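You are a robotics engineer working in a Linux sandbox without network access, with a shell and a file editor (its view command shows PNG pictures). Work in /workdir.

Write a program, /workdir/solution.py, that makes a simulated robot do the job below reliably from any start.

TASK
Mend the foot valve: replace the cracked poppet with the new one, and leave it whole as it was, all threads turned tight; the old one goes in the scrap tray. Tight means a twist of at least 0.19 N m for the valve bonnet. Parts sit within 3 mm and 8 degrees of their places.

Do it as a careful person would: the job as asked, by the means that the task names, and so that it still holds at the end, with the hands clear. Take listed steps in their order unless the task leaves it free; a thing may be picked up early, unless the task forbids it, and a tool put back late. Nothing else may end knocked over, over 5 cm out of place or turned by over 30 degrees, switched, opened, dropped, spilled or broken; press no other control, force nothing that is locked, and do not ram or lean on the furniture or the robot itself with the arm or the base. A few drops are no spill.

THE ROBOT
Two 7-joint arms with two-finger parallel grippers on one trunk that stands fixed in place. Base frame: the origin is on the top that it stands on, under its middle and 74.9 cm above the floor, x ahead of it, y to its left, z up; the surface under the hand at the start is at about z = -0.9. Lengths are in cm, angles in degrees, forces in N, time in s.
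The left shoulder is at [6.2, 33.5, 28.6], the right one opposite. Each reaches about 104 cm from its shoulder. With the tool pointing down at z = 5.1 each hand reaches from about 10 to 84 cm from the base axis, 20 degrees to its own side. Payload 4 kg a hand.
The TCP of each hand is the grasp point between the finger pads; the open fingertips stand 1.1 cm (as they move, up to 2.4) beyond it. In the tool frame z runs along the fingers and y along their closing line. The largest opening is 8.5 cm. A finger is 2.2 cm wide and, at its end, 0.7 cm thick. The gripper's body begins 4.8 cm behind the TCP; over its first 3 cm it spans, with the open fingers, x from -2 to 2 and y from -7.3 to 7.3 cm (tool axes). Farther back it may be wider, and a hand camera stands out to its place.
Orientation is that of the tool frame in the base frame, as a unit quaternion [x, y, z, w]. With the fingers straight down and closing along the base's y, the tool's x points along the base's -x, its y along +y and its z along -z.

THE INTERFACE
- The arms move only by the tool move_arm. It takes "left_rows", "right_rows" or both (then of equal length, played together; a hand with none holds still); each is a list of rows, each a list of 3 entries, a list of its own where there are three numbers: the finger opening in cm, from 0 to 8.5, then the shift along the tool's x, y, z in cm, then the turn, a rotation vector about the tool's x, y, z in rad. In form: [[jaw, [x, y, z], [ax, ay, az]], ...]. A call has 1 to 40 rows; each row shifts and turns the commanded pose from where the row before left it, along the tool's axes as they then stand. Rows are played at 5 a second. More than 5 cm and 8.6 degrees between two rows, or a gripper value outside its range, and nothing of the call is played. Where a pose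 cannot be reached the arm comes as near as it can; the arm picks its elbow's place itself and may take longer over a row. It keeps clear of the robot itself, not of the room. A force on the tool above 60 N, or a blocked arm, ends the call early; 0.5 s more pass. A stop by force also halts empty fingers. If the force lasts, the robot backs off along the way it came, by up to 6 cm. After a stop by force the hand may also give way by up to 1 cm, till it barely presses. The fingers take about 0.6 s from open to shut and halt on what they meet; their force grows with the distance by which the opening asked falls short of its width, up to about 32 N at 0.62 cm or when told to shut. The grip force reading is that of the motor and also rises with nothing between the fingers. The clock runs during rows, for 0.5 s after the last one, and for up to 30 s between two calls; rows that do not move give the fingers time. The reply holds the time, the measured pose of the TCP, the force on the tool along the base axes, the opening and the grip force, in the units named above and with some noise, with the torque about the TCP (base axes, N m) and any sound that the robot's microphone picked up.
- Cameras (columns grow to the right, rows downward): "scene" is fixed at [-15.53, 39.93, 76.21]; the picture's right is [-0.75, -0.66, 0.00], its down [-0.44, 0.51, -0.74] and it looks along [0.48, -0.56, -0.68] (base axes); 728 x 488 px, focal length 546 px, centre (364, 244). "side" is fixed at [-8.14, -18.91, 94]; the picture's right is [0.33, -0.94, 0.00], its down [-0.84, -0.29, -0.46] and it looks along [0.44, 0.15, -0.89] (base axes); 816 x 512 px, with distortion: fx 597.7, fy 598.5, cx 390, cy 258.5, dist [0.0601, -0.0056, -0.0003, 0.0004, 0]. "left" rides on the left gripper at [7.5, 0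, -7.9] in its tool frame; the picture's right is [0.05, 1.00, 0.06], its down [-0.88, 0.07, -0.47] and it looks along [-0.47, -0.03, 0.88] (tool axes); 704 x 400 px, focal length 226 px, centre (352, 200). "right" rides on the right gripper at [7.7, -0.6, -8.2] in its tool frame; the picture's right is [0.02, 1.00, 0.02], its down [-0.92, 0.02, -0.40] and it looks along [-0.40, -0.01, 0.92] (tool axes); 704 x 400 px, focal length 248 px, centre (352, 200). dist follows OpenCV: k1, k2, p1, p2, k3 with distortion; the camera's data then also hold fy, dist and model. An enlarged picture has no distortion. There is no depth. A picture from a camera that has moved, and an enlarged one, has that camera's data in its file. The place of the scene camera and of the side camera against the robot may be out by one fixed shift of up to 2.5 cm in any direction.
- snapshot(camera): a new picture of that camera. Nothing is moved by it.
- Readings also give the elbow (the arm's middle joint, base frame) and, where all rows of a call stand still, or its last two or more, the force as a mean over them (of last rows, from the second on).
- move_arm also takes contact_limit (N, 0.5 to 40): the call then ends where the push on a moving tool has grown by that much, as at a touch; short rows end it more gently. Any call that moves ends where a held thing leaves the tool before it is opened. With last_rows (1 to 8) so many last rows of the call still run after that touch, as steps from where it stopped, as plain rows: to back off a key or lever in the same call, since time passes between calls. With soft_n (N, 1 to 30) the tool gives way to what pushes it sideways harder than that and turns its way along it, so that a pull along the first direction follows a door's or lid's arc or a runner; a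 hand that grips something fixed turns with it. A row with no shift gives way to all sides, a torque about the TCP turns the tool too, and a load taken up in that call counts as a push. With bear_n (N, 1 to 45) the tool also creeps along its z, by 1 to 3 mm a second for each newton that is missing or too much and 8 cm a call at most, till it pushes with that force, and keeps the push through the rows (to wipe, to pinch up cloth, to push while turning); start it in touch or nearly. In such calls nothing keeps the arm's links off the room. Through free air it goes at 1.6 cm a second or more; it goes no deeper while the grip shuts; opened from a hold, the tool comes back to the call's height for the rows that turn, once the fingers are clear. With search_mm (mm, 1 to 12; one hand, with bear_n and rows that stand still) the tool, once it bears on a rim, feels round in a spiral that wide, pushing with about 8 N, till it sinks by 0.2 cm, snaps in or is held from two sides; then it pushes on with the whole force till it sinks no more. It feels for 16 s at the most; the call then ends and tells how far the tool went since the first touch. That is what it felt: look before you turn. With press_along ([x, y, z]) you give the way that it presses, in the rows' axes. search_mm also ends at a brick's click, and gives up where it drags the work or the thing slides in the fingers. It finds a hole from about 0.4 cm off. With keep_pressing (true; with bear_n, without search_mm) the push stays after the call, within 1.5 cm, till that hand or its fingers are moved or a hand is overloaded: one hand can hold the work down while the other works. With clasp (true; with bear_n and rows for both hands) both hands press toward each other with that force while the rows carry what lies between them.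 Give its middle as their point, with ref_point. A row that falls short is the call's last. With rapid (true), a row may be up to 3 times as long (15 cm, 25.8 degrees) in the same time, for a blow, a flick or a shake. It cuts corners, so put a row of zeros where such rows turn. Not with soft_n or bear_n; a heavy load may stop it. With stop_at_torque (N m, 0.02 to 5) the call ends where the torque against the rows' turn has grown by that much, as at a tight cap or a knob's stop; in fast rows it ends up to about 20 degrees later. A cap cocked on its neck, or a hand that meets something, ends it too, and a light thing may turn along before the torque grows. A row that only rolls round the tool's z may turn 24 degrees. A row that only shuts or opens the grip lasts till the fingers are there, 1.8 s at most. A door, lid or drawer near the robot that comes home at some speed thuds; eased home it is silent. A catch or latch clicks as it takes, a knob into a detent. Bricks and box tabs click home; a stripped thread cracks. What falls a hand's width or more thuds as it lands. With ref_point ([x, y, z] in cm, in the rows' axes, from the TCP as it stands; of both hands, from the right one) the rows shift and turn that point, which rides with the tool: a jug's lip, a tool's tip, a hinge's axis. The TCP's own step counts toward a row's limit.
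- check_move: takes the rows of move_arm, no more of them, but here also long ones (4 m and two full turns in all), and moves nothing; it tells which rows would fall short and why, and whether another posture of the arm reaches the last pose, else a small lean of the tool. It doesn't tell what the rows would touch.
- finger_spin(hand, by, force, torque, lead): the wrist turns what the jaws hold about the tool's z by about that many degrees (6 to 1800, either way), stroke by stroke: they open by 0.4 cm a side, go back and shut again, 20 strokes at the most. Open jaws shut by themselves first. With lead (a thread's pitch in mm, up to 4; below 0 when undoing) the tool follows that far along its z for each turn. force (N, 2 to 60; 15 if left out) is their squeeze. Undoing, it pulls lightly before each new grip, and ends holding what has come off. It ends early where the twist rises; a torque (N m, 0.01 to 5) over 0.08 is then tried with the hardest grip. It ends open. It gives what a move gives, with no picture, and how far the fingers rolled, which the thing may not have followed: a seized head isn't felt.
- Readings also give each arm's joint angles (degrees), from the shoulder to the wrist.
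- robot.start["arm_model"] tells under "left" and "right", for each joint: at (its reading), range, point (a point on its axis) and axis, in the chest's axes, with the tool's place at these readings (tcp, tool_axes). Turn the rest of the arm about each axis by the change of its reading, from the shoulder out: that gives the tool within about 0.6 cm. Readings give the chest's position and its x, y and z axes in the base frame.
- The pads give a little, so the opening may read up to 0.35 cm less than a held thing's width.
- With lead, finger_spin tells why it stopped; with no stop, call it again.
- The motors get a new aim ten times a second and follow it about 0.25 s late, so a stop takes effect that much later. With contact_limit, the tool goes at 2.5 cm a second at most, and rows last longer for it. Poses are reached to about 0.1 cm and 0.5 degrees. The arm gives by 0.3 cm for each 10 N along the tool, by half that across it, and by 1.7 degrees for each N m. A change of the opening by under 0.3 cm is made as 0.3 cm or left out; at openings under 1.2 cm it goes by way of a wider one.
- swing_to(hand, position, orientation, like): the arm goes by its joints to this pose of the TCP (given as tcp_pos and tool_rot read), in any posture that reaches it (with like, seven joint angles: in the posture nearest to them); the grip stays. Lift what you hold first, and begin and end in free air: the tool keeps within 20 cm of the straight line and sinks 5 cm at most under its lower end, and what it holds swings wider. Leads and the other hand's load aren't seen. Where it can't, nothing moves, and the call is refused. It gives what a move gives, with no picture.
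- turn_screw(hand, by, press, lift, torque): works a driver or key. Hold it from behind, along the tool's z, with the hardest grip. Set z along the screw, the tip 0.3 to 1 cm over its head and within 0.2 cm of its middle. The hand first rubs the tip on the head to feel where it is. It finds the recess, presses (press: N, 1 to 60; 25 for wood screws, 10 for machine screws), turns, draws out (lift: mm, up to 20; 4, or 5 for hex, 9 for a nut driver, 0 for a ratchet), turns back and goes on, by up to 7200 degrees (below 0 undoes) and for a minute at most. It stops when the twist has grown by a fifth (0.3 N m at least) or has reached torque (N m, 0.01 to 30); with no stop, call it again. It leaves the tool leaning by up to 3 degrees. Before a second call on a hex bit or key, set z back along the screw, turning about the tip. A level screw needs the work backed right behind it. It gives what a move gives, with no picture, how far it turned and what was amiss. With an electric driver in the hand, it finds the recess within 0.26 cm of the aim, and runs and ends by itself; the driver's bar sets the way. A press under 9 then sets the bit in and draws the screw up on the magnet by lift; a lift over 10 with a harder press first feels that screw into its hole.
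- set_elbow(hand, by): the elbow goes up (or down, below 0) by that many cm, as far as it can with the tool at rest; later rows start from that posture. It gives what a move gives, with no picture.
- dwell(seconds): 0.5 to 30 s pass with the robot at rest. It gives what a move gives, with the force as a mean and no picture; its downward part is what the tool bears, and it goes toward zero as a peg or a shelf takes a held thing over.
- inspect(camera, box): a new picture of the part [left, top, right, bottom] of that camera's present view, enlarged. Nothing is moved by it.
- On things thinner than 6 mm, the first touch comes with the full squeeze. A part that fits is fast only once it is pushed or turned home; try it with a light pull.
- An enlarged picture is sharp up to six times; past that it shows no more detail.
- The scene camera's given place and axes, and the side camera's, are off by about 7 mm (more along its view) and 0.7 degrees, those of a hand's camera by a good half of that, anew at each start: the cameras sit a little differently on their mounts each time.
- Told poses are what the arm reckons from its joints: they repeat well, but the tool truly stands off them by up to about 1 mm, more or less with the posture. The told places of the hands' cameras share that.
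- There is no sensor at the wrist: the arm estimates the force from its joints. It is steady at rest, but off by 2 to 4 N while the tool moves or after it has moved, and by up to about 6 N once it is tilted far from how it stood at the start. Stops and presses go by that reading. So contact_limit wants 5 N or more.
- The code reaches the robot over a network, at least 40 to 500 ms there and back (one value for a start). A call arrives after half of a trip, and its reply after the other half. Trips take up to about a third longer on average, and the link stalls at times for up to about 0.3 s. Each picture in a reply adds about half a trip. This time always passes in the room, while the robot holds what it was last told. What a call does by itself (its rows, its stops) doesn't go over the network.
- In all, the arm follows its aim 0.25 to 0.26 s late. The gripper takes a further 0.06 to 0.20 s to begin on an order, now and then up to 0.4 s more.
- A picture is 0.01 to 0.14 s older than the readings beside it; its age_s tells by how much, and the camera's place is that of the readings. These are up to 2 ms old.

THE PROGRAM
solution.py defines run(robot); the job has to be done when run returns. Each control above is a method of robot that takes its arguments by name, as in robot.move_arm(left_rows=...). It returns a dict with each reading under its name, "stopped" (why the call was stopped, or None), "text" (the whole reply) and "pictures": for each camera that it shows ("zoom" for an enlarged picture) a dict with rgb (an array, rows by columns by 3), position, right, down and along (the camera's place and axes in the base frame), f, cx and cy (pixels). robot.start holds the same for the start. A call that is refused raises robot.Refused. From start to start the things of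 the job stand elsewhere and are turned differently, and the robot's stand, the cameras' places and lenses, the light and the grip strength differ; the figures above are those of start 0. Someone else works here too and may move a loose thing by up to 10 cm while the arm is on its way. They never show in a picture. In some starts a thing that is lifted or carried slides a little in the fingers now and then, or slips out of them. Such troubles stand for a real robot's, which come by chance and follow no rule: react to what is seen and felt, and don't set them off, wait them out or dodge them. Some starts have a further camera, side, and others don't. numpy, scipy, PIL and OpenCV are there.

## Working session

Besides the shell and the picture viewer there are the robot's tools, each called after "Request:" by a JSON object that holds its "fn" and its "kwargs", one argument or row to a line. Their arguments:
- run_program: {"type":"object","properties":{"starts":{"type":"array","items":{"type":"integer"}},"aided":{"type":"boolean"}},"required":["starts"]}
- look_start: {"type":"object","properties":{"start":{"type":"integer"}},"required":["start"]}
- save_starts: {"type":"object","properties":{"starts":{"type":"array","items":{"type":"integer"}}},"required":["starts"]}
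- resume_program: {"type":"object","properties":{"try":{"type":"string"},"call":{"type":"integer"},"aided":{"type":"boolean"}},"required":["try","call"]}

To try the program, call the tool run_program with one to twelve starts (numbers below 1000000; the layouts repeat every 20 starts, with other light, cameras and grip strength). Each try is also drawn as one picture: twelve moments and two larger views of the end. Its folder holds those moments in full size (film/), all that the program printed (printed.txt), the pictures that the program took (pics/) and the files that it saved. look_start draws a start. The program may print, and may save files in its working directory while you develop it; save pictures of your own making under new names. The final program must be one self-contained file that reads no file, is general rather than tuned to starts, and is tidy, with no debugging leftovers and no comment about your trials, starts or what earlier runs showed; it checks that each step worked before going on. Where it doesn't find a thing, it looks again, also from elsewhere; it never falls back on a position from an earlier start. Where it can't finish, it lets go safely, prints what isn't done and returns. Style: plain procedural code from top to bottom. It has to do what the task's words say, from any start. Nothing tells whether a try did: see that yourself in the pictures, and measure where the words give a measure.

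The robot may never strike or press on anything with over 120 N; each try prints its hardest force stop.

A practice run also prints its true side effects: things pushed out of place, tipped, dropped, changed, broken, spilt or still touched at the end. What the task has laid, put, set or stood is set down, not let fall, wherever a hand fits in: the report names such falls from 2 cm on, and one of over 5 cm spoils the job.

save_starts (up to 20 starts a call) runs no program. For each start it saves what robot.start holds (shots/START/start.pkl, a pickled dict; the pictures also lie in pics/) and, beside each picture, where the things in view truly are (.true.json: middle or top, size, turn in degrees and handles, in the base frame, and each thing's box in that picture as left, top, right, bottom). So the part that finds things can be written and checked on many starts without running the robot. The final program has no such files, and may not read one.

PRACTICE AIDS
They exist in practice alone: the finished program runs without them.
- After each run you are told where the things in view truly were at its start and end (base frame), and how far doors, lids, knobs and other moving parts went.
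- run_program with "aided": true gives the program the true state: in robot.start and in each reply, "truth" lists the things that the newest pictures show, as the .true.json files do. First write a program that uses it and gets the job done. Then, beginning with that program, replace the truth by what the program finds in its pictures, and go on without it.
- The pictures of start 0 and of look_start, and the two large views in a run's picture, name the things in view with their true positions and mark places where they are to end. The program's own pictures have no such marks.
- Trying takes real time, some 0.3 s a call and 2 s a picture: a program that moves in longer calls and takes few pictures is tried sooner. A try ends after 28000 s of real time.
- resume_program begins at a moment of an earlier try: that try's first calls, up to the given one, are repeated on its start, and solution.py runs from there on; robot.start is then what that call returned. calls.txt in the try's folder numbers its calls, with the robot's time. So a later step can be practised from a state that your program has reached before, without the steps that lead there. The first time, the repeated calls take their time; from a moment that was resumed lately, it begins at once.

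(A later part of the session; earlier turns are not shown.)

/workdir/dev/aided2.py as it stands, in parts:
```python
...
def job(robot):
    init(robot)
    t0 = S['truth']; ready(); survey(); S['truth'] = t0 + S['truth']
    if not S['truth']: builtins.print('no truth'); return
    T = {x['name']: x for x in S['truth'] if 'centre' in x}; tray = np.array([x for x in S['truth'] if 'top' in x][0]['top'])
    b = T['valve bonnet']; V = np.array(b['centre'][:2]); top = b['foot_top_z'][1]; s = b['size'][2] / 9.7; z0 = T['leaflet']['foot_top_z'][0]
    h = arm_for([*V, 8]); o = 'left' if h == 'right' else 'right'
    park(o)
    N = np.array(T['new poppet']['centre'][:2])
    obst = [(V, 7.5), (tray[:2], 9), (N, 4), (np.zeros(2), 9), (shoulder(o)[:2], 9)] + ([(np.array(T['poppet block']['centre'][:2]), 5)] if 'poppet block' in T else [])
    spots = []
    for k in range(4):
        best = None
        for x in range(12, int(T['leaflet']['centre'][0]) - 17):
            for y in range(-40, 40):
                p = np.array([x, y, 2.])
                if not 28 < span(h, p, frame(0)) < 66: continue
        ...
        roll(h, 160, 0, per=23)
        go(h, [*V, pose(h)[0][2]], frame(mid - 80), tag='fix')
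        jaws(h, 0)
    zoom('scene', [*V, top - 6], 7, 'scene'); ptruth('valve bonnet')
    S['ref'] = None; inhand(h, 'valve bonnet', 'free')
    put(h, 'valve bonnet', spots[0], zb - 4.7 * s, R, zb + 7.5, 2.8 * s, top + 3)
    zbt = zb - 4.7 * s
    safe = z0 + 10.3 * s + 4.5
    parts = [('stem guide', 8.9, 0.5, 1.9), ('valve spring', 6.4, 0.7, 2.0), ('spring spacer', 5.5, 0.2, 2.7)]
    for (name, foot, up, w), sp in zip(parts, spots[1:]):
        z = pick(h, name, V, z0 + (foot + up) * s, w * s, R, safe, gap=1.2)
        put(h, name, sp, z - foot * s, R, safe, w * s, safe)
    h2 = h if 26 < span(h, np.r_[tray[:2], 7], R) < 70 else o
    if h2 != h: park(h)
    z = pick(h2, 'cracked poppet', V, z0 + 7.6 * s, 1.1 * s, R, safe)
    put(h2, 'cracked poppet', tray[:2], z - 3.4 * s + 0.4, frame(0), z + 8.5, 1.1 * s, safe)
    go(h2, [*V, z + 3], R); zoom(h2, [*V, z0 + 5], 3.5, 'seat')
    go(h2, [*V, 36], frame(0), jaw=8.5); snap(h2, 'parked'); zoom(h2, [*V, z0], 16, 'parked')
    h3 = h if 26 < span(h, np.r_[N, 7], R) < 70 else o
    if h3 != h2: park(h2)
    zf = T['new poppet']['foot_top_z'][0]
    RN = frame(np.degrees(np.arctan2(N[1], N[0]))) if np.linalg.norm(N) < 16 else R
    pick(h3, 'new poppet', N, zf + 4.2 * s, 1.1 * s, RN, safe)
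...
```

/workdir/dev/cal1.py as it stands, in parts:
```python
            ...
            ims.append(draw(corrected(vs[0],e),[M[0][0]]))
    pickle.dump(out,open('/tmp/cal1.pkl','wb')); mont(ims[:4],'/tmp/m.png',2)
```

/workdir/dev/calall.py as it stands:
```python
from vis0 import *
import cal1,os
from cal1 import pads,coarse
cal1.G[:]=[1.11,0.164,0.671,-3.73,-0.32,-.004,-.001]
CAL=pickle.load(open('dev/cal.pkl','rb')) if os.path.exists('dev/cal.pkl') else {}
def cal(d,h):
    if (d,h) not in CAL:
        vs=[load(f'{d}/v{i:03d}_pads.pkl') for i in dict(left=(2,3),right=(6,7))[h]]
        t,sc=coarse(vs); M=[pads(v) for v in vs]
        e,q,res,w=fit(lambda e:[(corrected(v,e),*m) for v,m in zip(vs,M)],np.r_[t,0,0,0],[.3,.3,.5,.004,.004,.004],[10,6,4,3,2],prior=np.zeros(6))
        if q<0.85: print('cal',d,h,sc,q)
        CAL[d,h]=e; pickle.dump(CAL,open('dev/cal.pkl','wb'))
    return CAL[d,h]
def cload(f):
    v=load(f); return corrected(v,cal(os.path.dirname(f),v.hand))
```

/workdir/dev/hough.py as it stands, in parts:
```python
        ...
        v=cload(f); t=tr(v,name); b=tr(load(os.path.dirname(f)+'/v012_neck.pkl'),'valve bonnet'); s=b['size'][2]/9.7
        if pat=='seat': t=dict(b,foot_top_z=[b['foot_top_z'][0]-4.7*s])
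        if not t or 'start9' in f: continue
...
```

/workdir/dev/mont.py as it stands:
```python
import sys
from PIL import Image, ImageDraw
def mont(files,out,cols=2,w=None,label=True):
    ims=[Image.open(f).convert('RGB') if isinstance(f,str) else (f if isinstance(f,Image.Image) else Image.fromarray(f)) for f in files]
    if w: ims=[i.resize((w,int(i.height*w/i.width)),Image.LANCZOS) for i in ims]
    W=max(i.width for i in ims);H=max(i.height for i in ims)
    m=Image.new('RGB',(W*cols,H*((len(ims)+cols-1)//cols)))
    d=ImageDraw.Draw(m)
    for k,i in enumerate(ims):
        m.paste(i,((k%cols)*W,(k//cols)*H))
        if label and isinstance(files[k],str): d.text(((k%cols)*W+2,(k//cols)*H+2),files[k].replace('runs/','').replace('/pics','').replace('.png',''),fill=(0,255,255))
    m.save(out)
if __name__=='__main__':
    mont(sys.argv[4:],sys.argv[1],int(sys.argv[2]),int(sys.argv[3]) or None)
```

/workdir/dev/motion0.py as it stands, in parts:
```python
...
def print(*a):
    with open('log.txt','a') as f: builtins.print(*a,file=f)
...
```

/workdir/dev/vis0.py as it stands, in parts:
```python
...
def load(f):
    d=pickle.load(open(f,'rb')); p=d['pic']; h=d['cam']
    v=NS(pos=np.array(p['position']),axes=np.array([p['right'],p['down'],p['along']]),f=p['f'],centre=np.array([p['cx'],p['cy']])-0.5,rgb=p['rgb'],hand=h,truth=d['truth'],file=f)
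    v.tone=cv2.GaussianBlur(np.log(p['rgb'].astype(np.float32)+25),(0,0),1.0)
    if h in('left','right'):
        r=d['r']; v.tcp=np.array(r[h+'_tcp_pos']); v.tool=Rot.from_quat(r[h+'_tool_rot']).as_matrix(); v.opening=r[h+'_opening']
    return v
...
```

```bash
cd /workdir && cat > dev/p1.py <<'EOF'
"""Replace the cracked poppet of a foot valve.

Lengths are in cm and angles in degrees, in the base frame. The frame of a part has z along
its axis, from its foot up. The frame of a hand has z from the fingers up to the wrist and x
toward its camera.
"""
from types import SimpleNamespace as Record

import cv2
import numpy as np
from scipy import ndimage
from scipy.spatial.transform import Rotation as Rot

UP = np.array([0., 0., 1.])
FLIP = np.diag([1., -1., -1.])  # between a hand's frame and its tool frame
SIDES = {'left': 1, 'right': -1}

# The round parts at their nominal size. outline and rings: (radius, height over the foot);
# seat: height of the foot over the bench in the whole valve; width and grip: where the
# fingertips take it; rests: the leans other than upright at which it can lie.
BONNET = Record(
    name='bonnet', seat=4.66, width=3.05, grip=6.8, bore=1.127, rests=(90, 180),
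    outline=[(2.7, 0), (2.7, 2.4), (2.56, 2.6), (2.56, 4.6), (2.42, 5.25), (2.05, 5.9), (1.52, 6.35),
             (1.52, 8.9), (1.39, 9.7)],
    rings=[(2.7, 0), (1.52, 6.35), (1.39, 9.7), (1.127, 9.7)])
GUIDE = Record(
    name='stem guide', seat=8.86, width=2.05, grip=0.55, bore=0.6, rests=(180,),
    outline=[(2.02, 0), (2.02, 0.48), (1.02, 0.49), (1.02, 1.32)],
    rings=[(2.02, 0), (1.74, 0), (0.6, 0), (2.02, 0.48), (1.74, 0.49), (1.02, 1.32), (0.6, 1.32)])
SPRING = Record(
    name='spring', seat=6.36, width=2.0, grip=0.4, bore=0.8, rests=(90,),
    outline=[(0.98, 0), (0.98, 2.5)],
    rings=[(0.98, z) for z in (0.1, 0.55, 1.0, 1.5, 1.95, 2.4)] + [(0.8, 0.05), (0.8, 2.45)])
SPACER = Record(
    name='spacer', seat=5.48, width=2.66, grip=0.2, bore=0.6, rests=(90,),
    outline=[(1.33, 0), (1.33, 0.87)],
    rings=[(1.33, 0), (0.6, 0), (1.33, 0.87), (0.6, 0.87)])
NEW = Record(
    name='new poppet', seat=3.38, width=1.12, grip=4.0, bore=0, rests=(48, 103, 180),
    outline=[(0.44, 0), (0.56, 0.2), (0.56, 1.3), (1.72, 1.31), (1.72, 1.72), (1.54, 1.73), (1.54, 2.08),
             (0.56, 2.09), (0.56, 6.65), (0.44, 6.85)],
    rings=[(0.44, 0), (1.72, 1.31), (1.72, 1.72), (1.54, 2.08), (0.56, 2.09), (0.56, 6.65), (0.44, 6.85)])
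OLD = Record(**{**vars(NEW), 'name': 'cracked poppet'})
BODY = Record(
    name='valve body', seat=4.66, bore=2.03,
    outline=[(2.28, 0), (2.28, 0.72)],
    rings=[(2.78, -0.1), (0.58, 0.08), (2.02, 0.7), (2.25, 0.72)])

job = Record()  # what is known of this start


class Stuck(Exception):
    """The job can't go on."""


# ---------------------------------------------------------------- geometry

def norm(v):
    return np.linalg.norm(v, axis=-1)


def wrap(angle):
    return (angle + 180) % 360 - 180


def bearing(v):
    return np.degrees(np.arctan2(v[..., 1], v[..., 0]))


def frame(heading, lean=0.):
    """The frame whose x points along the heading and whose z leans that way."""
    return Rot.from_euler('ZY', [heading, lean], degrees=True).as_matrix()


def lean_of(axis):
    return np.degrees(np.arccos(np.clip(axis[2], -1, 1)))


def lattice(*ranges):
    return np.stack(np.meshgrid(*ranges, indexing='ij'), -1)


def fingertip(opening):
    """How far the fingertips stand beyond the TCP."""
    return np.sqrt(5.715 ** 2 - (opening / 2 - 0.6) ** 2) - 3.305


def height(part):
    return job.size * part.outline[-1][1]


def radius(part):
    return job.size * max(r for r, z in part.outline)


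def resting(part, spot, axis):
    """The foot of a part that has this axis and rests with its middle over the spot."""
    rise = job.size * max(r * norm(axis[:2]) - z * axis[2] for r, z in part.outline)
    return spot + rise * UP - height(part) / 2 * axis * [1, 1, 0]


# ---------------------------------------------------------------- pictures

def project(view, points):
    c = (points - view.pos) @ view.axes.T
    return view.centre + view.f * c[..., :2] / np.maximum(c[..., 2:], 0.1)


def sample(image, uv, outside=0):
    return cv2.remap(image, uv.astype(np.float32), None, cv2.INTER_LINEAR, borderValue=[outside] * 3)


def in_sight(view, points):
    """Which points lie in the picture and not behind the hand's own fingers."""
    uv = project(view, points)
    seen = ((uv > 5) & (uv < np.array(view.rgb.shape[1::-1]) - 6)).all(-1)
    eye, points = (view.pos - view.tcp) @ view.hand, (points - view.tcp) @ view.hand
    for face in (1.15, -1.15):
        t = (eye[0] - face) / np.maximum(eye[0] - points[..., 0], 1e-6)
        hit = eye + t[..., None] * (points - eye)
        up, out = hit[..., 2] + fingertip(view.opening), abs(hit[..., 1]) - view.opening / 2
        seen &= (t > 1) | (up < -0.1) | (out > 1 + 0.8 * up) | ((out < -0.08) & (up < 5))
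    return seen


def normals(view, points, tangents):
    """Where pieces of edge lie in the picture, and their normals there."""
    uv = project(view, points)
    t = project(view, points + 0.01 * tangents) - uv
    return uv, t[:, ::-1] * [1, -1] / (norm(t)[:, None] + 1e-12)


def edge_field(view, shrink):
    """The direction of the picture's edges as a doubled angle, of length 1 where they are clear."""
    tone = cv2.resize(view.tone, None, fx=shrink, fy=shrink, interpolation=cv2.INTER_AREA)
    gx, gy = cv2.Sobel(tone, -1, 1, 0) / 8, cv2.Sobel(tone, -1, 0, 1) / 8
    tensor = np.dstack([(gx * gx - gy * gy).sum(2), 2 * (gx * gy).sum(2), (gx * gx + gy * gy).sum(2)])
    tensor = cv2.GaussianBlur(tensor, (0, 0), 0.7)
    return tensor[..., :2] / np.sqrt((tensor[..., 2:] + 1e-9) * (tensor[..., 2:] + 0.1 ** 2))


def nearest_edges(view, uv, normal, reach, sign):
    """How far along each normal the next edge lies (px), and how clear it is (0 to 1)."""
    steps = np.arange(-reach - 1.5, reach + 1.51, 0.5)
    line = uv[:, None] + steps[:, None] * normal[:, None]
    tone = sum(sample(view.tone, line + k * normal[:, None, ::-1] * [1, -1]) for k in (-2, 0, 2)) / 3
    slope = tone[:, 2:] - tone[:, :-2]
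    strength = norm(slope) * (np.reshape(sign, (-1, 1)) * slope.sum(2) >= 0)
    a, b, c, steps = strength[:, :-2], strength[:, 1:-1], strength[:, 2:], steps[2:-2]
    peak = (b >= a) & (b > c)
    best = np.arange(len(uv)), np.argmax(peak * np.sqrt(b) * np.exp(-0.7 * (steps / reach) ** 2), 1)
    a, b, c = a[best], b[best], c[best]
    offset = steps[best[1]] + np.clip(0.25 * (a - c) / np.minimum(a - 2 * b + c, -1e-9), -0.3, 0.3)
    return offset, peak[best] * b ** 2 / (b ** 2 + 0.03 ** 2)


def fit(views, model, origin, spread, reaches):
    """Shift, turn and scale a model about its origin till its edges meet those in the views.

    model(view, shift, turn, scale) gives points, tangents and signs of its edges; spread tells
    how far the seven unknowns may be off. Returns shift, turn, scale and the share that matches.
    """
    x, match = np.zeros(7), 0.
    for reach in reaches:
        rows = []
        for view in views:
            points, tangents, sign = model(view, x[:3], Rot.from_rotvec(x[3:6]).as_matrix(), 1 + x[6])
            if len(points):
                uv, normal = normals(view, points, tangents)
                arm = points - origin - x[:3]
                moves = [*np.eye(3), *np.cross(np.eye(3)[:, None], arm), arm]
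                rates = [((project(view, points + 1e-3 * m) - uv) * normal).sum(1) * 1e3 for m in moves]
                rows.append(np.column_stack([*rates, *nearest_edges(view, uv, normal, reach, sign)]))
        if not rows:
            break
        rows = np.concatenate(rows)
        rates, offset, clear = rows[:, :7] * spread, rows[:, 7], rows[:, 8]
        step, noise = np.zeros(7), max(0.7, reach / 4)
        for _ in range(6):
            weight = clear / (1 + ((offset - rates @ step) / noise) ** 2) ** 2 / (2 * noise) ** 2
            step = np.linalg.solve((rates.T * weight) @ rates + np.eye(7),
                                   rates.T @ (weight * offset) - x / spread)
        x += step * spread
        match = np.mean(clear * (abs(offset - rates @ step) < 1.5))
    return x[:3], Rot.from_rotvec(x[3:6]).as_matrix(), 1 + x[6], match


def part_edges(view, part, foot, axis, size, count):
    """Points and tangents spread evenly over the visible rings and outlines of a part."""
    if not hasattr(part, 'pieces'):
        rows = [(r, z, 0, 0, a) for r, z in part.rings for a in np.arange(0, 2 * np.pi, 0.12 / r)]
        for p, q in zip(np.array(part.outline), np.array(part.outline[1:])):
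            length = norm(q - p)
            rows += [(*p + (q - p) * t / length, *(q - p) / length, side)
                     for t in np.arange(0.06, length, 0.12) for side in (-1, 1)]
        part.pieces = np.array(rows).T
    r, z, dr, dz, angle = part.pieces
    out = view.pos - foot - ((view.pos - foot) @ axis) * axis + 1e-9
    basis = np.array([out / norm(out), np.cross(axis, out) / norm(out), axis])
    eye = basis @ (view.pos - foot) / size
    ring = dz == 0
    grazing = (r + dr * (eye[2] - z) / (dz + ring)) / eye[0]
    angle = np.where(ring, angle, angle * np.arccos(np.clip(grazing, -1, 1)))
    cos, sin = np.cos(angle), np.sin(angle)
    points = np.column_stack([r * cos, r * sin, z])
    tangents = np.column_stack([dr * cos - ring * sin, dr * sin + ring * cos, dz]) @ basis
    ray = points + np.geomspace(0.1, 9, 16)[:, None, None] * (eye - points) / norm(eye - points)[:, None]
    wall, level = np.array(part.outline).T
    ray_r = norm(ray[..., :2])
    hidden = (ray_r > part.bore + 0.02) & (ray_r < np.interp(ray[..., 2], level, wall, 0, 0) - 0.02)
    points = foot + size * points @ basis
    keep = (ring | (abs(grazing) < 1)) & ~hidden.any(0) & in_sight(view, points)
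    if keep.sum() < 25:
        return points[:0], tangents[:0]
    run = np.cumsum(keep * norm(project(view, points + 0.01 * tangents) - project(view, points)))
    chosen = np.searchsorted(run, (np.arange(count) + 0.5) / count * run[-1])
    return points[chosen], tangents[chosen]


def agreement(view, part, foot, axis, shifts, step):
    """How well the picture's edges run along the part's (up to 1), for each shift of the part."""
    points, tangents = part_edges(view, part, foot, axis, job.size, 64)
    if not len(points):
        return np.zeros(len(shifts))
    shrink = min(1., 2 ** (np.round(2 * np.log2(2.2 * norm(foot - view.pos) / view.f / step)) / 2))
    if shrink not in view.fields:
        view.fields[shrink] = edge_field(view, shrink)
    nx, ny = normals(view, points, tangents)[1].T
    uv = (project(view, points + shifts[:, None]) + 0.5) * shrink - 0.5
    field = sample(view.fields[shrink], uv).reshape(len(shifts), -1)
    return field @ np.column_stack([nx * nx - ny * ny, 2 * nx * ny]).ravel() / len(points)


def search(views, part, guesses, reach, step):
    """Slide each guess (foot, axis) sideways by up to reach; the best places come first."""
    steps = np.arange(-reach, reach + 1e-6, step)
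    shifts = lattice(steps, steps, [0.]).reshape(-1, 3)
    found = []
    for foot, axis in guesses:
        score = np.mean([agreement(view, part, foot, axis, shifts, step) for view in views], 0)
        found.append(Record(score=score.max(), foot=foot + shifts[score.argmax()], axis=axis))
    return sorted(found, key=lambda place: -place.score)


def refine(views, part, place, rise=0.05, lean=1e-4, grow=1e-5):
    """Fit the part closely; rise, lean (rad) and grow tell how unsure height, axis and size are."""
    def model(view, shift, turn, scale):
        return *part_edges(view, part, place.foot + shift, turn @ place.axis, job.size * scale, 160), 0

    spread = np.array([0.3, 0.3, rise, lean, lean, 0.1, grow])
    shift, turn, scale, match = fit(views, model, place.foot, spread, (6, 5, 4, 3, 3, 2))
    foot, axis = place.foot + shift, turn @ place.axis
    score = np.mean([agreement(view, part, foot, axis, np.zeros((1, 3)), 0.1) for view in views])
    return Record(foot=foot, axis=axis, size=job.size * scale, score=score, match=match)
EOF
cat > dev/off.py <<'EOF'
import sys,os,glob,pickle,time
sys.path.insert(0,'/workdir/dev')
from mont import mont
import calall
for _f in ('p1','p2'):
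    if os.path.exists(f'/workdir/dev/{_f}.py'): exec(open(f'/workdir/dev/{_f}.py').read())
def mk(rgb,**k):
    return Record(rgb=rgb,tone=cv2.GaussianBlur(np.log(rgb.astype(np.float32)+25),(0,0),0.8),fields={},**k)
def old(f):
    v=calall.cload(f)
    return mk(v.rgb,pos=v.pos,axes=v.axes,f=v.f,centre=v.centre,tcp=v.tcp,hand=v.tool@FLIP,opening=v.opening,truth=v.truth,file=f)
NAMES={'bonnet':'valve bonnet','stem guide':'stem guide','spring':'valve spring','spacer':'spring spacer','new poppet':'new poppet','cracked poppet':'cracked poppet'}
def tr(v,name):
    for x in v.truth:
        if x['name']==NAMES.get(name,name) and 'centre' in x: return x
_T={}
def setup(d):
    if d not in _T:
        T={}
        for f in sorted(glob.glob(d+'/v0*_over.pkl')+glob.glob(d+'/v0*_neck.pkl')):
            for x in pickle.load(open(f,'rb'))['truth']:
                if 'centre' in x: T[x['name']]=x
        _T[d]=T
    T=_T[d]; b=T['valve bonnet']; z0=T['leaflet']['foot_top_z'][0]
    job.size=(b['foot_top_z'][1]-z0+b['size'][2])/(14.36+9.7); job.bench=z0; job.valve=np.r_[b['centre'][:2],z0]
    return T
def draw(v,part,pl,scale=1,col=(0,255,0),im=None):
    if im is None: im=cv2.resize(v.rgb,None,fx=scale,fy=scale,interpolation=cv2.INTER_CUBIC)
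    P=part_edges(v,part,pl.foot,pl.axis,getattr(pl,'size',job.size),160)[0]
    for u in (project(v,P)+.5)*scale-.5:
        cv2.circle(im,(int(u[0]*16),int(u[1]*16)),16,col,-1,cv2.LINE_AA,4)
    return im
RUNS=[d for d in sorted(glob.glob('runs/00[89]_*')+glob.glob('runs/012_*')) if not d.endswith('start10')]
np.set_printoptions(precision=2,suppress=True,linewidth=200)
EOF
cat > /tmp/t1.py <<'EOF'
exec(open('/workdir/dev/off.py').read())
ims=[]
for part in (BONNET,GUIDE,SPRING,SPACER,OLD,NEW):
  for tag in ('near','hover','put'):
    R={0:[],1:[]}
    for d in RUNS:
        if d.endswith(('start9','start12')): continue
        setup(d)
        for f in sorted(glob.glob(f"{d}/v*_{tag}_{NAMES[part.name].replace(' ','')}.pkl")):
            v=old(f); t=tr(v,part.name)
            if not t or t.get('tilt',0)>3: continue
            foot=np.r_[t['centre'][:2],t['foot_top_z'][0]]
            if norm(foot[:2]-v.tcp[:2])>2: continue
            inv=int(norm(foot[:2]-job.valve[:2])<1)
            if inv: foot[2]=job.bench+part.seat*job.size
            pl=search([v],part,[(foot+[.33,-.24,0],UP)],1.5,0.1)[0]; q=refine([v],part,pl)
            e=(q.foot-foot)@v.hand; R[inv].append([*e,pl.score,q.score,q.match])
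            if norm(e[:2])>0.17: print('   BAD',f,e,q.score); ims.append(draw(v,part,q))
    for k in R:
        if R[k]: a=np.array(R[k]); print(part.name,tag,'valve' if k else 'table',len(a),'mean',a.mean(0),'sd',a[:,:3].std(0),'min',a[:,3:].min(0))
if ims: mont(ims[:12],'/tmp/m.png',3,560)
EOF
time python /tmp/t1.py
```

```text
bonnet near table 16 mean [-0.01  0.01 -0.01  0.76  0.81  0.71] sd [0.04 0.04 0.04] min [0.68 0.77 0.65]
bonnet near valve 18 mean [-0.   -0.01  0.01  0.65  0.72  0.67] sd [0.06 0.04 0.02] min [0.53 0.6  0.52]
bonnet hover table 16 mean [ 0.01 -0.    0.    0.73  0.74  0.84] sd [0.06 0.04 0.03] min [0.66 0.69 0.76]
bonnet hover valve 18 mean [-0.01 -0.01 -0.01  0.67  0.68  0.77] sd [0.04 0.04 0.03] min [0.59 0.64 0.66]
bonnet put table 18 mean [ 0.01 -0.   -0.    0.8   0.8   0.77] sd [0.05 0.04 0.04] min [0.72 0.72 0.68]
stem guide near table 16 mean [-0.01 -0.01 -0.04  0.81  0.82  0.77] sd [0.06 0.04 0.03] min [0.77 0.78 0.71]
stem guide near valve 18 mean [ 0.    0.01 -0.03  0.76  0.77  0.8 ] sd [0.06 0.04 0.02] min [0.7  0.72 0.69]
stem guide hover table 17 mean [ 0.01 -0.02 -0.01  0.82  0.83  0.94] sd [0.07 0.04 0.01] min [0.76 0.76 0.77]
stem guide hover valve 18 mean [ 0.   -0.   -0.02  0.72  0.74  0.94] sd [0.05 0.04 0.02] min [0.65 0.65 0.83]
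stem guide put table 18 mean [ 0.01 -0.02 -0.02  0.85  0.85  0.84] sd [0.07 0.04 0.02] min [0.79 0.8  0.79]
stem guide put valve 16 mean [-0.   -0.01 -0.03  0.76  0.79  0.85] sd [0.05 0.04 0.03] min [0.71 0.75 0.77]
   BAD runs/008_start1/v023_near_valvespring.pkl [-0.25 -0.03  0.  ] 0.6129732166105009
   BAD runs/009_start2/v048_near_valvespring.pkl [ 0.26  0.01 -0.01] 0.7192800268579861
   BAD runs/009_start3/v048_near_valvespring.pkl [ 0.24 -0.05 -0.01] 0.7061881731438443
   BAD runs/012_start18/v023_near_valvespring.pkl [-0.21 -0.03 -0.01] 0.5724435760507645
   BAD runs/012_start19/v023_near_valvespring.pkl [-0.27 -0.07 -0.  ] 0.6019156136401147
   BAD runs/012_start20/v023_near_valvespring.pkl [-0.17  0.06  0.  ] 0.6159514503876937
   BAD runs/012_start22/v048_near_valvespring.pkl [ 0.32 -0.03  0.  ] 0.6708632916556918
   BAD runs/012_start24/v048_near_valvespring.pkl [ 0.32 -0.01 -0.01] 0.722247080515295
   BAD runs/012_start27/v023_near_valvespring.pkl [-0.2  -0.01 -0.  ] 0.5358821887296873
spring near table 17 mean [ 0.13 -0.03  0.01  0.71  0.71  0.64] sd [0.1  0.04 0.01] min [0.66 0.66 0.52]
spring near valve 18 mean [-0.05 -0.   -0.    0.6   0.58  0.6 ] sd [0.13 0.04 0.01] min [0.54 0.51 0.51]
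   BAD runs/012_start18/v022_hover_valvespring.pkl [ 1.63 -0.2  -0.01] 0.4410942766292477
   BAD runs/012_start28/v022_hover_valvespring.pkl [ 0.18 -0.12 -0.01] 0.44928592958821256
spring hover table 18 mean [-0.03 -0.02 -0.    0.7   0.69  0.79] sd [0.05 0.05 0.  ] min [0.63 0.62 0.59]
spring hover valve 18 mean [ 0.11 -0.02 -0.    0.55  0.55  0.72] sd [0.38 0.06 0.01] min [0.47 0.44 0.5 ]
   BAD runs/008_start1/v048_put_valvespring.pkl [ 0.24 -0.07  0.  ] 0.579019149075736
   BAD runs/009_start4/v051_put_valvespring.pkl [ 0.25 -0.07  0.  ] 0.6116812574284655
   BAD runs/009_start5/v025_put_valvespring.pkl [-0.17  0.05  0.01] 0.6978864213145313
   BAD runs/009_start6/v051_put_valvespring.pkl [ 0.4  -0.03 -0.  ] 0.5180288483389726
   BAD runs/009_start7/v051_put_valvespring.pkl [ 1.81 -0.33 -0.  ] 0.4737460194119866
   BAD runs/012_start18/v051_put_valvespring.pkl [ 1.63 -0.23 -0.01] 0.4883219179905809
   BAD runs/012_start21/v051_put_valvespring.pkl [ 1.65 -0.02  0.01] 0.5255511116343321
   BAD runs/012_start23/v051_put_valvespring.pkl [ 0.24 -0.07 -0.  ] 0.6175963072850982
   BAD runs/012_start24/v051_put_valvespring.pkl [1.73 0.02 0.02] 0.48796289965018247
   BAD runs/012_start28/v051_put_valvespring.pkl [ 1.77 -0.44  0.01] 0.4886717507923876
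spring put table 18 mean [-0.03 -0.03 -0.    0.73  0.73  0.74] sd [0.07 0.04 0.  ] min [0.68 0.67 0.62]
spring put valve 17 mean [ 0.58 -0.08  0.    0.57  0.55  0.59] sd [0.75 0.13 0.01] min [0.51 0.47 0.39]
   BAD runs/012_start18/v027_near_springspacer.pkl [ 0.2  -0.02  0.05] 0.6332996671955096
   BAD runs/012_start28/v043_near_springspacer.pkl [ 0.13 -0.13  0.03] 0.879301685766234
spacer near table 18 mean [ 0.05 -0.02  0.02  0.86  0.87  0.65] sd [0.05 0.04 0.03] min [0.79 0.81 0.46]
spacer near valve 18 mean [ 0.01 -0.01  0.02  0.65  0.65  0.59] sd [0.08 0.03 0.02] min [0.59 0.59 0.51]
spacer hover table 18 mean [ 0.03 -0.02  0.    0.88  0.9   0.94] sd [0.06 0.05 0.01] min [0.8  0.81 0.88]
spacer hover valve 18 mean [ 0.01 -0.01  0.01  0.65  0.66  0.78] sd [0.06 0.03 0.01] min [0.59 0.59 0.68]
spacer put table 18 mean [ 0.04 -0.01  0.01  0.9   0.91  0.88] sd [0.06 0.05 0.02] min [0.82 0.84 0.79]
spacer put valve 18 mean [ 0.   -0.01  0.01  0.51  0.52  0.64] sd [0.05 0.03 0.01] min [0.48 0.48 0.55]
cracked poppet near valve 18 mean [-0.03 -0.01  0.02  0.78  0.82  0.81] sd [0.05 0.04 0.02] min [0.73 0.78 0.73]
cracked poppet hover valve 18 mean [-0.02 -0.01  0.01  0.73  0.76  0.89] sd [0.05 0.03 0.02] min [0.68 0.71 0.82]
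cracked poppet put table 18 mean [-0.02 -0.02 -0.    0.73  0.75  0.88] sd [0.07 0.04 0.02] min [0.62 0.68 0.83]
new poppet near table 18 mean [-0.01 -0.01 -0.01  0.84  0.87  0.91] sd [0.06 0.05 0.03] min [0.8  0.82 0.85]
new poppet hover table 18 mean [ 0.01 -0.01 -0.01  0.82  0.84  0.95] sd [0.07 0.05 0.02] min [0.77 0.79 0.93]
new poppet put valve 18 mean [-0.02 -0.01 -0.    0.87  0.89  0.94] sd [0.05 0.04 0.03] min [0.8  0.85 0.89]
real	0m24.680s
user	0m22.645s
sys	0m1.638s
```

```bash
cd /workdir && cat > /tmp/t2.py <<'EOF'
exec(open('/workdir/dev/off.py').read())
from scipy.optimize import minimize
D=[]
for d in RUNS:
    if d.endswith(('start9',)): continue
    setup(d)
    for f in sorted(glob.glob(f"{d}/v*_valvespring.pkl")):
        v=old(f); t=tr(v,'spring')
        if not t or t.get('tilt',0)>3 or 'hover' in f: continue
        foot=np.r_[t['centre'][:2],t['foot_top_z'][0]]
        if norm(foot[:2]-job.valve[:2])<2 or norm(foot[:2]-v.tcp[:2])>2: continue
        D.append((v,foot,np.radians(t['yaw']),job.size,edge_field(v,1)))
D=D[::3]
print(len(D))
def coil(v,foot,yaw,s,p,hand):
    r,w,n,e,ph,z0,z1,pe=p
    t=np.linspace(0,n,240); a=yaw+ph+hand*2*np.pi*t
    P=foot+s*np.c_[r*np.cos(a),r*np.sin(a),np.interp(t,[0,e,n-e,n],[z0,z0+pe*e,z1-pe*e,z1])]
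    T=np.gradient(P,axis=0); S=np.cross(T,v.pos-P); S*=w*s/norm(S)[:,None]
    return np.r_[P+S,P-S],np.r_[T,T]
sh=lattice(np.arange(-.15,.16,.03),np.arange(-.09,.1,.03),[0.]).reshape(-1,3)
def score(p,hand,out=None):
    tot=0
    for v,foot,yaw,s,F in D:
        P,T=coil(v,foot,yaw,s,p,hand); nx,ny=normals(v,P,T)[1].T
        sc=sample(F,project(v,P+sh[:,None])).reshape(len(sh),-1)@np.c_[nx*nx-ny*ny,2*nx*ny].ravel()/len(P)
        tot+=sc.max()
        if out is not None: out.append((v,P+sh[sc.argmax()]))
    return tot/len(D)
res=sorted(((score([.89,.09,n,1,ph,.09,2.41,.19],h),h,n,ph) for h in(1,-1) for n in (5.5,6,6.5) for ph in np.arange(0,6.2,np.pi/4)),reverse=True)
print(np.array(res[:6]))
_,h,n,ph=res[0]; p0=np.array([.89,.09,n,1,ph,.09,2.41,.19]); sp=np.array([.02,.01,.2,.2,.3,.05,.05,.03])
r=minimize(lambda x:-score(p0+x*sp,h),np.zeros(8),method='Nelder-Mead',options=dict(initial_simplex=np.r_[np.zeros((1,8)),np.eye(8)],maxfev=400))
p=p0+r.x*sp; print(r.fun,p.round(3).tolist())
out=[];score(p,h,out); ims=[]
for v,P in out[:8]:
    c=project(v,P).mean(0); x0,y0=int(c[0]-130),int(max(0,min(140,c[1]-130)))
    im=cv2.resize(v.rgb[y0:y0+260,x0:x0+260],None,fx=1.6,fy=1.6,interpolation=cv2.INTER_CUBIC)
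    for u in (project(v,P)-[x0,y0]+.5)*1.6-.5: cv2.circle(im,(int(u[0]*16),int(u[1]*16)),12,(0,255,0),-1,cv2.LINE_AA,4)
    ims.append(im)
mont(ims,'/tmp/m.png',4)
EOF
time python /tmp/t2.py
```

```text
19
[[0.48 1.   6.   0.  ]
 [0.48 1.   6.   1.57]
 [0.48 1.   6.   0.79]
 [0.48 1.   5.5  3.93]
 [0.47 1.   5.5  3.14]
 [0.47 1.   6.   2.36]]
-0.5080066775673956 [0.889, 0.102, 5.96, 0.84, 0.279, 0.076, 2.452, 0.149]
real	0m17.306s
user	0m16.556s
sys	0m0.663s
```

View /tmp/m.png

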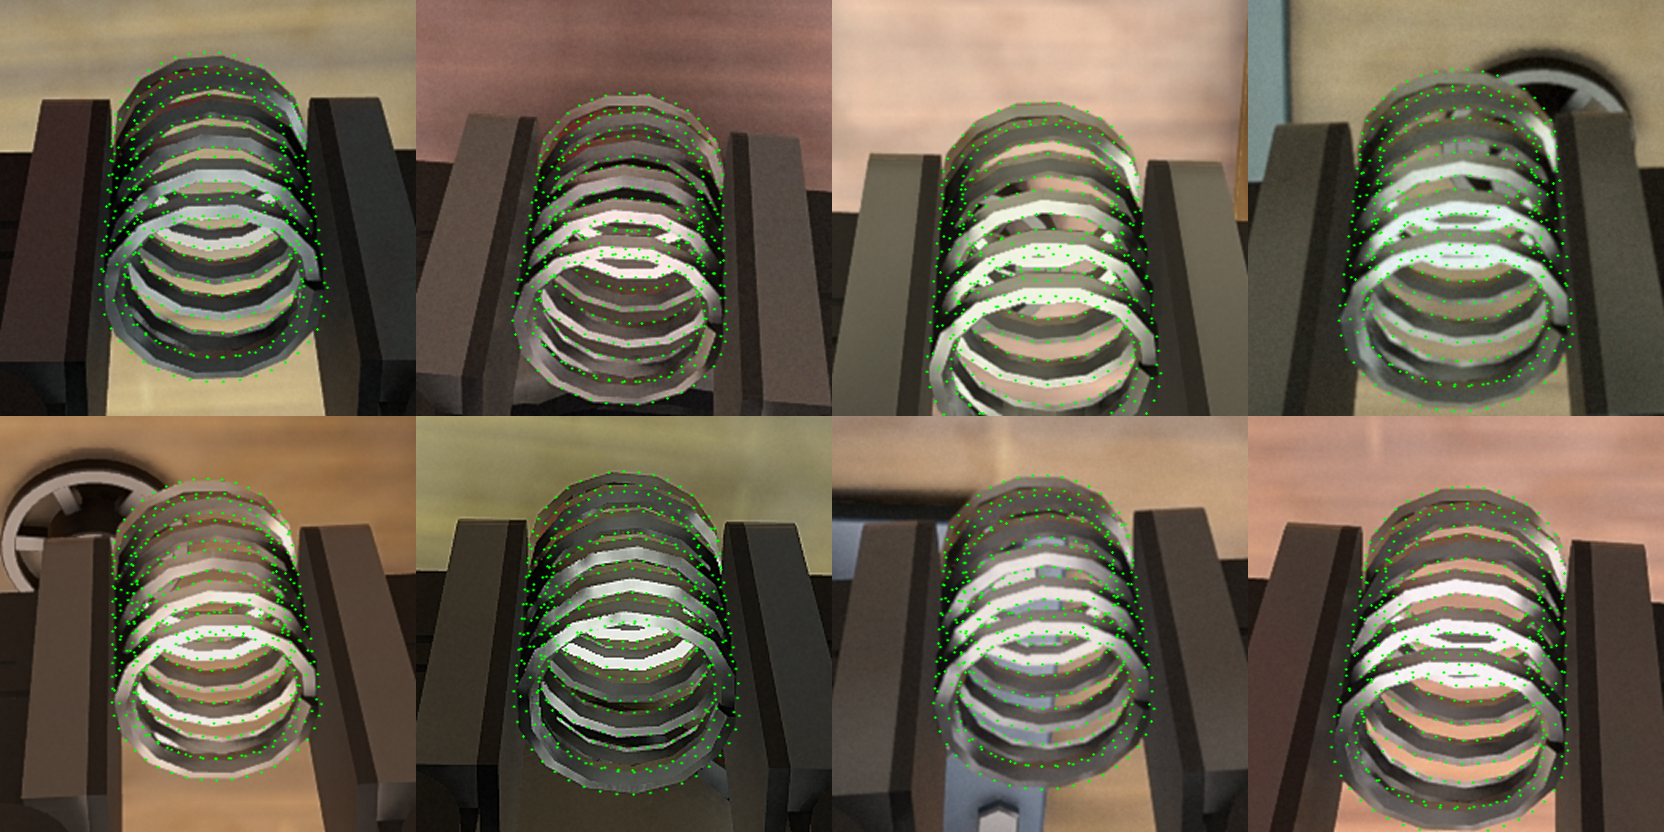

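```bash
cd /workdir && cp dev/p1.py dev/p1_icp.py && python - <<'EOF'
s=open('dev/p1.py').read()
a=s.index("def nearest_edges"); b=s.index("def part_edges")
s=s[:a]+s[b:]
s=s.replace("rings=[(0.98, z) for z in (0.1, 0.55, 1.0, 1.5, 1.95, 2.4)] + [(0.8, 0.05), (0.8, 2.45)])","rings=[(r, z) for r in (0.8, 0.98) for z in (0.04, *np.linspace(0.04, 2.46, 10), 2.46)])")
a=s.index("def agreement")
s=s[:a]+'''def agreement(view, points, tangents, step):
    """How well the picture's edges run along a model's (up to 1), within about step cm.

    points holds one row of the model's points for each place that is tried.
    """
    if not len(tangents):
        return np.zeros(len(points))
    middle = points[len(points) // 2]
    shrink = min(1., 2 ** (np.round(2 * np.log2(2.2 * norm(middle[0] - view.pos) / view.f / step)) / 2))
    if shrink not in view.fields:
        view.fields[shrink] = edge_field(view, shrink)
    nx, ny = normals(view, middle, tangents)[1].T
    field = sample(view.fields[shrink], (project(view, points) + 0.5) * shrink - 0.5)
    return field.reshape(len(points), -1) @ np.column_stack([nx * nx - ny * ny, 2 * nx * ny]).ravel() / len(nx)


def search(views, part, guesses, reach, step):
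    """Slide each guess (foot, axis) sideways by up to reach; the best places come first."""
    steps = np.arange(-reach, reach + 1e-6, step)
    shifts = lattice(steps, steps, [0.]).reshape(-1, 1, 3)
    found = []
    for foot, axis in guesses:
        score = 0
        for view in views:
            points, tangents = part_edges(view, part, foot, axis, job.size, 80)
            score += agreement(view, points + shifts, tangents, step) / len(views)
        found.append(Record(score=score.max(), foot=foot + shifts[score.argmax(), 0], axis=axis))
    return sorted(found, key=lambda place: -place.score)


def climb(score, count):
    """The nearest peak of a score over so many unknowns, each of the order of 1."""
    start = np.vstack([np.zeros(count), 0.5 * np.eye(count)])
    peak = minimize(lambda x: 0.002 * x @ x - score(x), start[0], method='Nelder-Mead',
                    options=dict(initial_simplex=start, xatol=0.02, fatol=1e-4))
    return peak.x, score(peak.x)


def refine(views, part, place, shifts=0.2 * np.diag([1, 1, 0.25]), turns=np.zeros((0, 3))):
    """Fit the part closely; it may move by about these shifts and turns (rotation vectors)."""
    models = [part_edges(view, part, place.foot, place.axis, job.size, 300) for view in views]
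    middle = place.foot + height(part) / 2 * place.axis

    def moved(x, points, directions):
        turn = Rot.from_rotvec(x[len(shifts):] @ turns).as_matrix().T
        return middle + x[:len(shifts)] @ shifts + (points - middle) @ turn, directions @ turn

    x, score = climb(lambda x: np.mean([agreement(view, *moved(x, points[None], tangents), STEP)
                                        for view, (points, tangents) in zip(views, models)]),
                     len(shifts) + len(turns))
    foot, axis = moved(x, place.foot, place.axis)
    return Record(foot=foot, axis=axis, score=score, match=0)
STEP=0.07
'''
s=s.replace("from scipy.spatial","from scipy.optimize import minimize\nfrom scipy.spatial")
open('dev/p1.py','w').write(s)
EOF
time python /tmp/t1.py
```

```text
bonnet near table 16 mean [0.06 0.01 0.05 0.8  0.82 0.  ] sd [0.05 0.04 0.04] min [0.74 0.77 0.  ]
bonnet near valve 18 mean [ 0.05 -0.    0.07  0.71  0.71  0.  ] sd [0.04 0.04 0.05] min [0.6  0.63 0.  ]
   BAD runs/012_start18/v057_hover_valvebonnet.pkl [0.19 0.01 0.11] 0.7898306580183371
   BAD runs/012_start24/v057_hover_valvebonnet.pkl [0.16 0.07 0.01] 0.777238595944827
bonnet hover table 16 mean [0.06 0.   0.06 0.75 0.77 0.  ] sd [0.07 0.04 0.04] min [0.68 0.73 0.  ]
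bonnet hover valve 18 mean [ 0.07 -0.01  0.09  0.7   0.72  0.  ] sd [0.04 0.04 0.04] min [0.59 0.65 0.  ]
   BAD runs/012_start18/v017_put_valvebonnet.pkl [0.18 0.03 0.11] 0.8104522661889925
bonnet put table 18 mean [0.06 0.   0.06 0.8  0.8  0.  ] sd [0.06 0.05 0.04] min [0.71 0.73 0.  ]
stem guide near table 16 mean [ 0.03 -0.01 -0.    0.82  0.85  0.  ] sd [0.06 0.04 0.02] min [0.77 0.79 0.  ]
stem guide near valve 18 mean [ 0.02  0.   -0.02  0.77  0.83  0.  ] sd [0.06 0.05 0.03] min [0.71 0.79 0.  ]
stem guide hover table 17 mean [ 0.02 -0.01 -0.    0.82  0.85  0.  ] sd [0.07 0.04 0.02] min [0.75 0.78 0.  ]
stem guide hover valve 18 mean [ 0.01 -0.01 -0.02  0.72  0.77  0.  ] sd [0.05 0.04 0.03] min [0.63 0.7  0.  ]
stem guide put table 18 mean [ 0.03 -0.01 -0.    0.84  0.86  0.  ] sd [0.07 0.04 0.02] min [0.79 0.81 0.  ]
stem guide put valve 16 mean [ 0.01 -0.01 -0.02  0.73  0.8   0.  ] sd [0.05 0.04 0.02] min [0.66 0.74 0.  ]
   BAD runs/012_start20/v023_near_valvespring.pkl [ 0.3   0.04 -0.02] 0.44553899025480426
   BAD runs/012_start28/v023_near_valvespring.pkl [ 1.73 -0.32 -0.02] 0.3314957643109192
spring near table 17 mean [ 0.06 -0.03 -0.    0.7   0.71  0.  ] sd [0.05 0.05 0.02] min [0.63 0.67 0.  ]
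spring near valve 18 mean [ 0.1  -0.01 -0.01  0.47  0.47  0.  ] sd [0.41 0.08 0.01] min [0.4  0.33 0.  ]
   BAD runs/008_start1/v022_hover_valvespring.pkl [ 0.18 -0.05  0.01] 0.3862229612856093
   BAD runs/009_start3/v022_hover_valvespring.pkl [ 1.64 -0.1   0.03] 0.2873777636992903
   BAD runs/012_start18/v022_hover_valvespring.pkl [-0.3  -0.01 -0.01] 0.3417328968881788
   BAD runs/012_start28/v022_hover_valvespring.pkl [-0.15 -0.09 -0.01] 0.40026078496159334
spring hover table 18 mean [-0.02 -0.03  0.    0.71  0.7   0.  ] sd [0.05 0.05 0.01] min [0.64 0.62 0.  ]
spring hover valve 18 mean [ 0.09 -0.02  0.01  0.44  0.43  0.  ] sd [0.39 0.04 0.01] min [0.38 0.29 0.  ]
   BAD runs/009_start7/v051_put_valvespring.pkl [ 1.84 -0.07  0.02] 0.3648742038156621
   BAD runs/012_start18/v051_put_valvespring.pkl [1.78 0.17 0.01] 0.3467381775616356
   BAD runs/012_start20/v051_put_valvespring.pkl [1.81 0.17 0.02] 0.3265745981114713
   BAD runs/012_start21/v051_put_valvespring.pkl [1.87 0.17 0.02] 0.3473196245245554
   BAD runs/012_start22/v051_put_valvespring.pkl [ 1.74  0.17 -0.  ] 0.3220818072123625
spring put table 18 mean [-0.01 -0.02  0.01  0.75  0.73  0.  ] sd [0.06 0.05 0.01] min [0.7  0.69 0.  ]
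spring put valve 17 mean [0.54 0.02 0.01 0.44 0.41 0.  ] sd [0.82 0.09 0.02] min [0.38 0.32 0.  ]
   BAD runs/012_start18/v027_near_springspacer.pkl [ 0.17 -0.03 -0.  ] 0.6576234238444596
spacer near table 18 mean [ 0.02 -0.02 -0.01  0.86  0.86  0.  ] sd [0.05 0.04 0.02] min [0.77 0.78 0.  ]
spacer near valve 18 mean [ 0.01 -0.01 -0.01  0.64  0.66  0.  ] sd [0.06 0.03 0.01] min [0.56 0.6  0.  ]
spacer hover table 18 mean [ 0.02 -0.02 -0.    0.88  0.89  0.  ] sd [0.07 0.05 0.01] min [0.8 0.8 0. ]
spacer hover valve 18 mean [ 0.01 -0.01  0.01  0.65  0.66  0.  ] sd [0.06 0.03 0.01] min [0.59 0.6  0.  ]
spacer put table 18 mean [ 0.02 -0.01  0.    0.9   0.9   0.  ] sd [0.06 0.05 0.01] min [0.84 0.82 0.  ]
spacer put valve 18 mean [ 0.01 -0.01  0.01  0.52  0.54  0.  ] sd [0.05 0.04 0.01] min [0.48 0.5  0.  ]
cracked poppet near valve 18 mean [-0.03 -0.01  0.02  0.78  0.81  0.  ] sd [0.04 0.03 0.03] min [0.73 0.78 0.  ]
cracked poppet hover valve 18 mean [-0.02 -0.01  0.02  0.74  0.76  0.  ] sd [0.05 0.03 0.03] min [0.7  0.72 0.  ]
cracked poppet put table 18 mean [-0.03 -0.02  0.02  0.72  0.74  0.  ] sd [0.06 0.04 0.02] min [0.56 0.65 0.  ]
new poppet near table 18 mean [-0.   -0.01 -0.    0.84  0.87  0.  ] sd [0.06 0.05 0.02] min [0.8  0.84 0.  ]
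new poppet hover table 18 mean [ 0.01 -0.01 -0.    0.81  0.83  0.  ] sd [0.07 0.05 0.02] min [0.76 0.79 0.  ]
new poppet put valve 18 mean [-0.02 -0.01  0.01  0.87  0.89  0.  ] sd [0.05 0.04 0.01] min [0.84 0.87 0.  ]
real	0m23.849s
user	0m22.666s
sys	0m1.402s
```

```bash
cd /workdir && cat > /tmp/t3.py <<'EOF'
exec(open('/workdir/dev/off.py').read())
D=[]
for d in RUNS:
    if d.endswith(('start9',)): continue
    setup(d)
    for f in sorted(glob.glob(f"{d}/v*_valvebonnet.pkl")+glob.glob(f"{d}/v*_neck.pkl")+glob.glob(f"{d}/v00?_over.pkl")+glob.glob(f"{d}/v*_parked.pkl")):
        v=old(f); t=tr(v,'bonnet')
        if not t: continue
        foot=np.r_[t['centre'][:2],t['foot_top_z'][0]]
        if abs(foot[2]-job.bench)<.2: foot[2]=job.bench
        elif abs(foot[2]-job.bench-4.66*job.size)<.2: foot[2]=job.bench+4.66*job.size
        else: continue
        if hash(f)%2 and '_over' not in f: continue
        P,T=part_edges(v,BONNET,foot,UP,job.size,200); agreement(v,P[None],T,0.07); v.tone=None; v.rgb=np.broadcast_to(0,v.rgb.shape)
        if v.fields: D.append((v,foot,job.size))
print(len(D))
def sc(P,T,v):
    sh,F=next(iter(v.fields.items())); nx,ny=normals(v,P,T)[1].T
    return (sample(F,(project(v,P[None])+.5)*sh-.5)[0]*np.c_[nx*nx-ny*ny,2*nx*ny]).sum(1)
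def total():
    if hasattr(BONNET,'pieces'): del BONNET.pieces
    return np.mean([sc(*part_edges(v,BONNET,foot,UP,s,300),v).mean() for v,foot,s in D])
O=np.array(BONNET.outline); Rg=np.array(BONNET.rings); best=total(); print(best)
for it in range(3):
  for A,idx in [(O,(i,0)) for i in range(len(O))]+[(O,(i,1)) for i in range(1,len(O)-1)]+[(Rg,(i,j)) for i in range(len(Rg)) for j in(0,1)]:
    for dlt in (.03,-.03):
        dlt*=(3 if idx[1] and A is O else 1)/(1+it/2); ok=0
        while True:
            A[idx]+=dlt; BONNET.outline=[tuple(x) for x in O]; BONNET.rings=[tuple(x) for x in Rg]
            t=total() if (np.diff(O[:,1])>0.01).all() else 0
            if t>best+3e-4: best=t; ok=1
            else: A[idx]-=dlt; break
        if ok: break
  print(best,O.round(2).tolist(),Rg.round(2).tolist())
EOF
time python /tmp/t3.py
```

```text
cal runs/009_start4 right 0.9293535363698582 0.84033245
cal runs/009_start6 left 0.9178745487352385 0.6088574
201
0.676081996923436
0.7511903804231429 [[2.79, 0.0], [2.73, 2.4], [2.68, 2.6], [2.68, 4.51], [2.42, 5.34], [2.05, 5.9], [1.61, 6.62], [1.52, 8.9], [1.39, 9.7]] [[2.7, 0.0], [1.52, 6.35], [1.39, 9.7], [1.13, 9.73]]
0.7568885128891935 [[2.79, 0.0], [2.73, 2.4], [2.7, 2.66], [2.7, 4.51], [2.42, 5.34], [2.05, 5.96], [1.55, 6.62], [1.52, 8.9], [1.39, 9.7]] [[2.7, 0.0], [1.52, 6.35], [1.39, 9.7], [1.13, 9.73]]
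0.7577348084226248 [[2.79, 0.0], [2.73, 2.4], [2.7, 2.66], [2.7, 4.51], [2.42, 5.34], [2.05, 5.96], [1.54, 6.62], [1.52, 8.9], [1.39, 9.7]] [[2.7, 0.0], [1.52, 6.35], [1.39, 9.72], [1.13, 9.73]]
real	0m40.602s
user	0m39.504s
sys	0m1.517s
```

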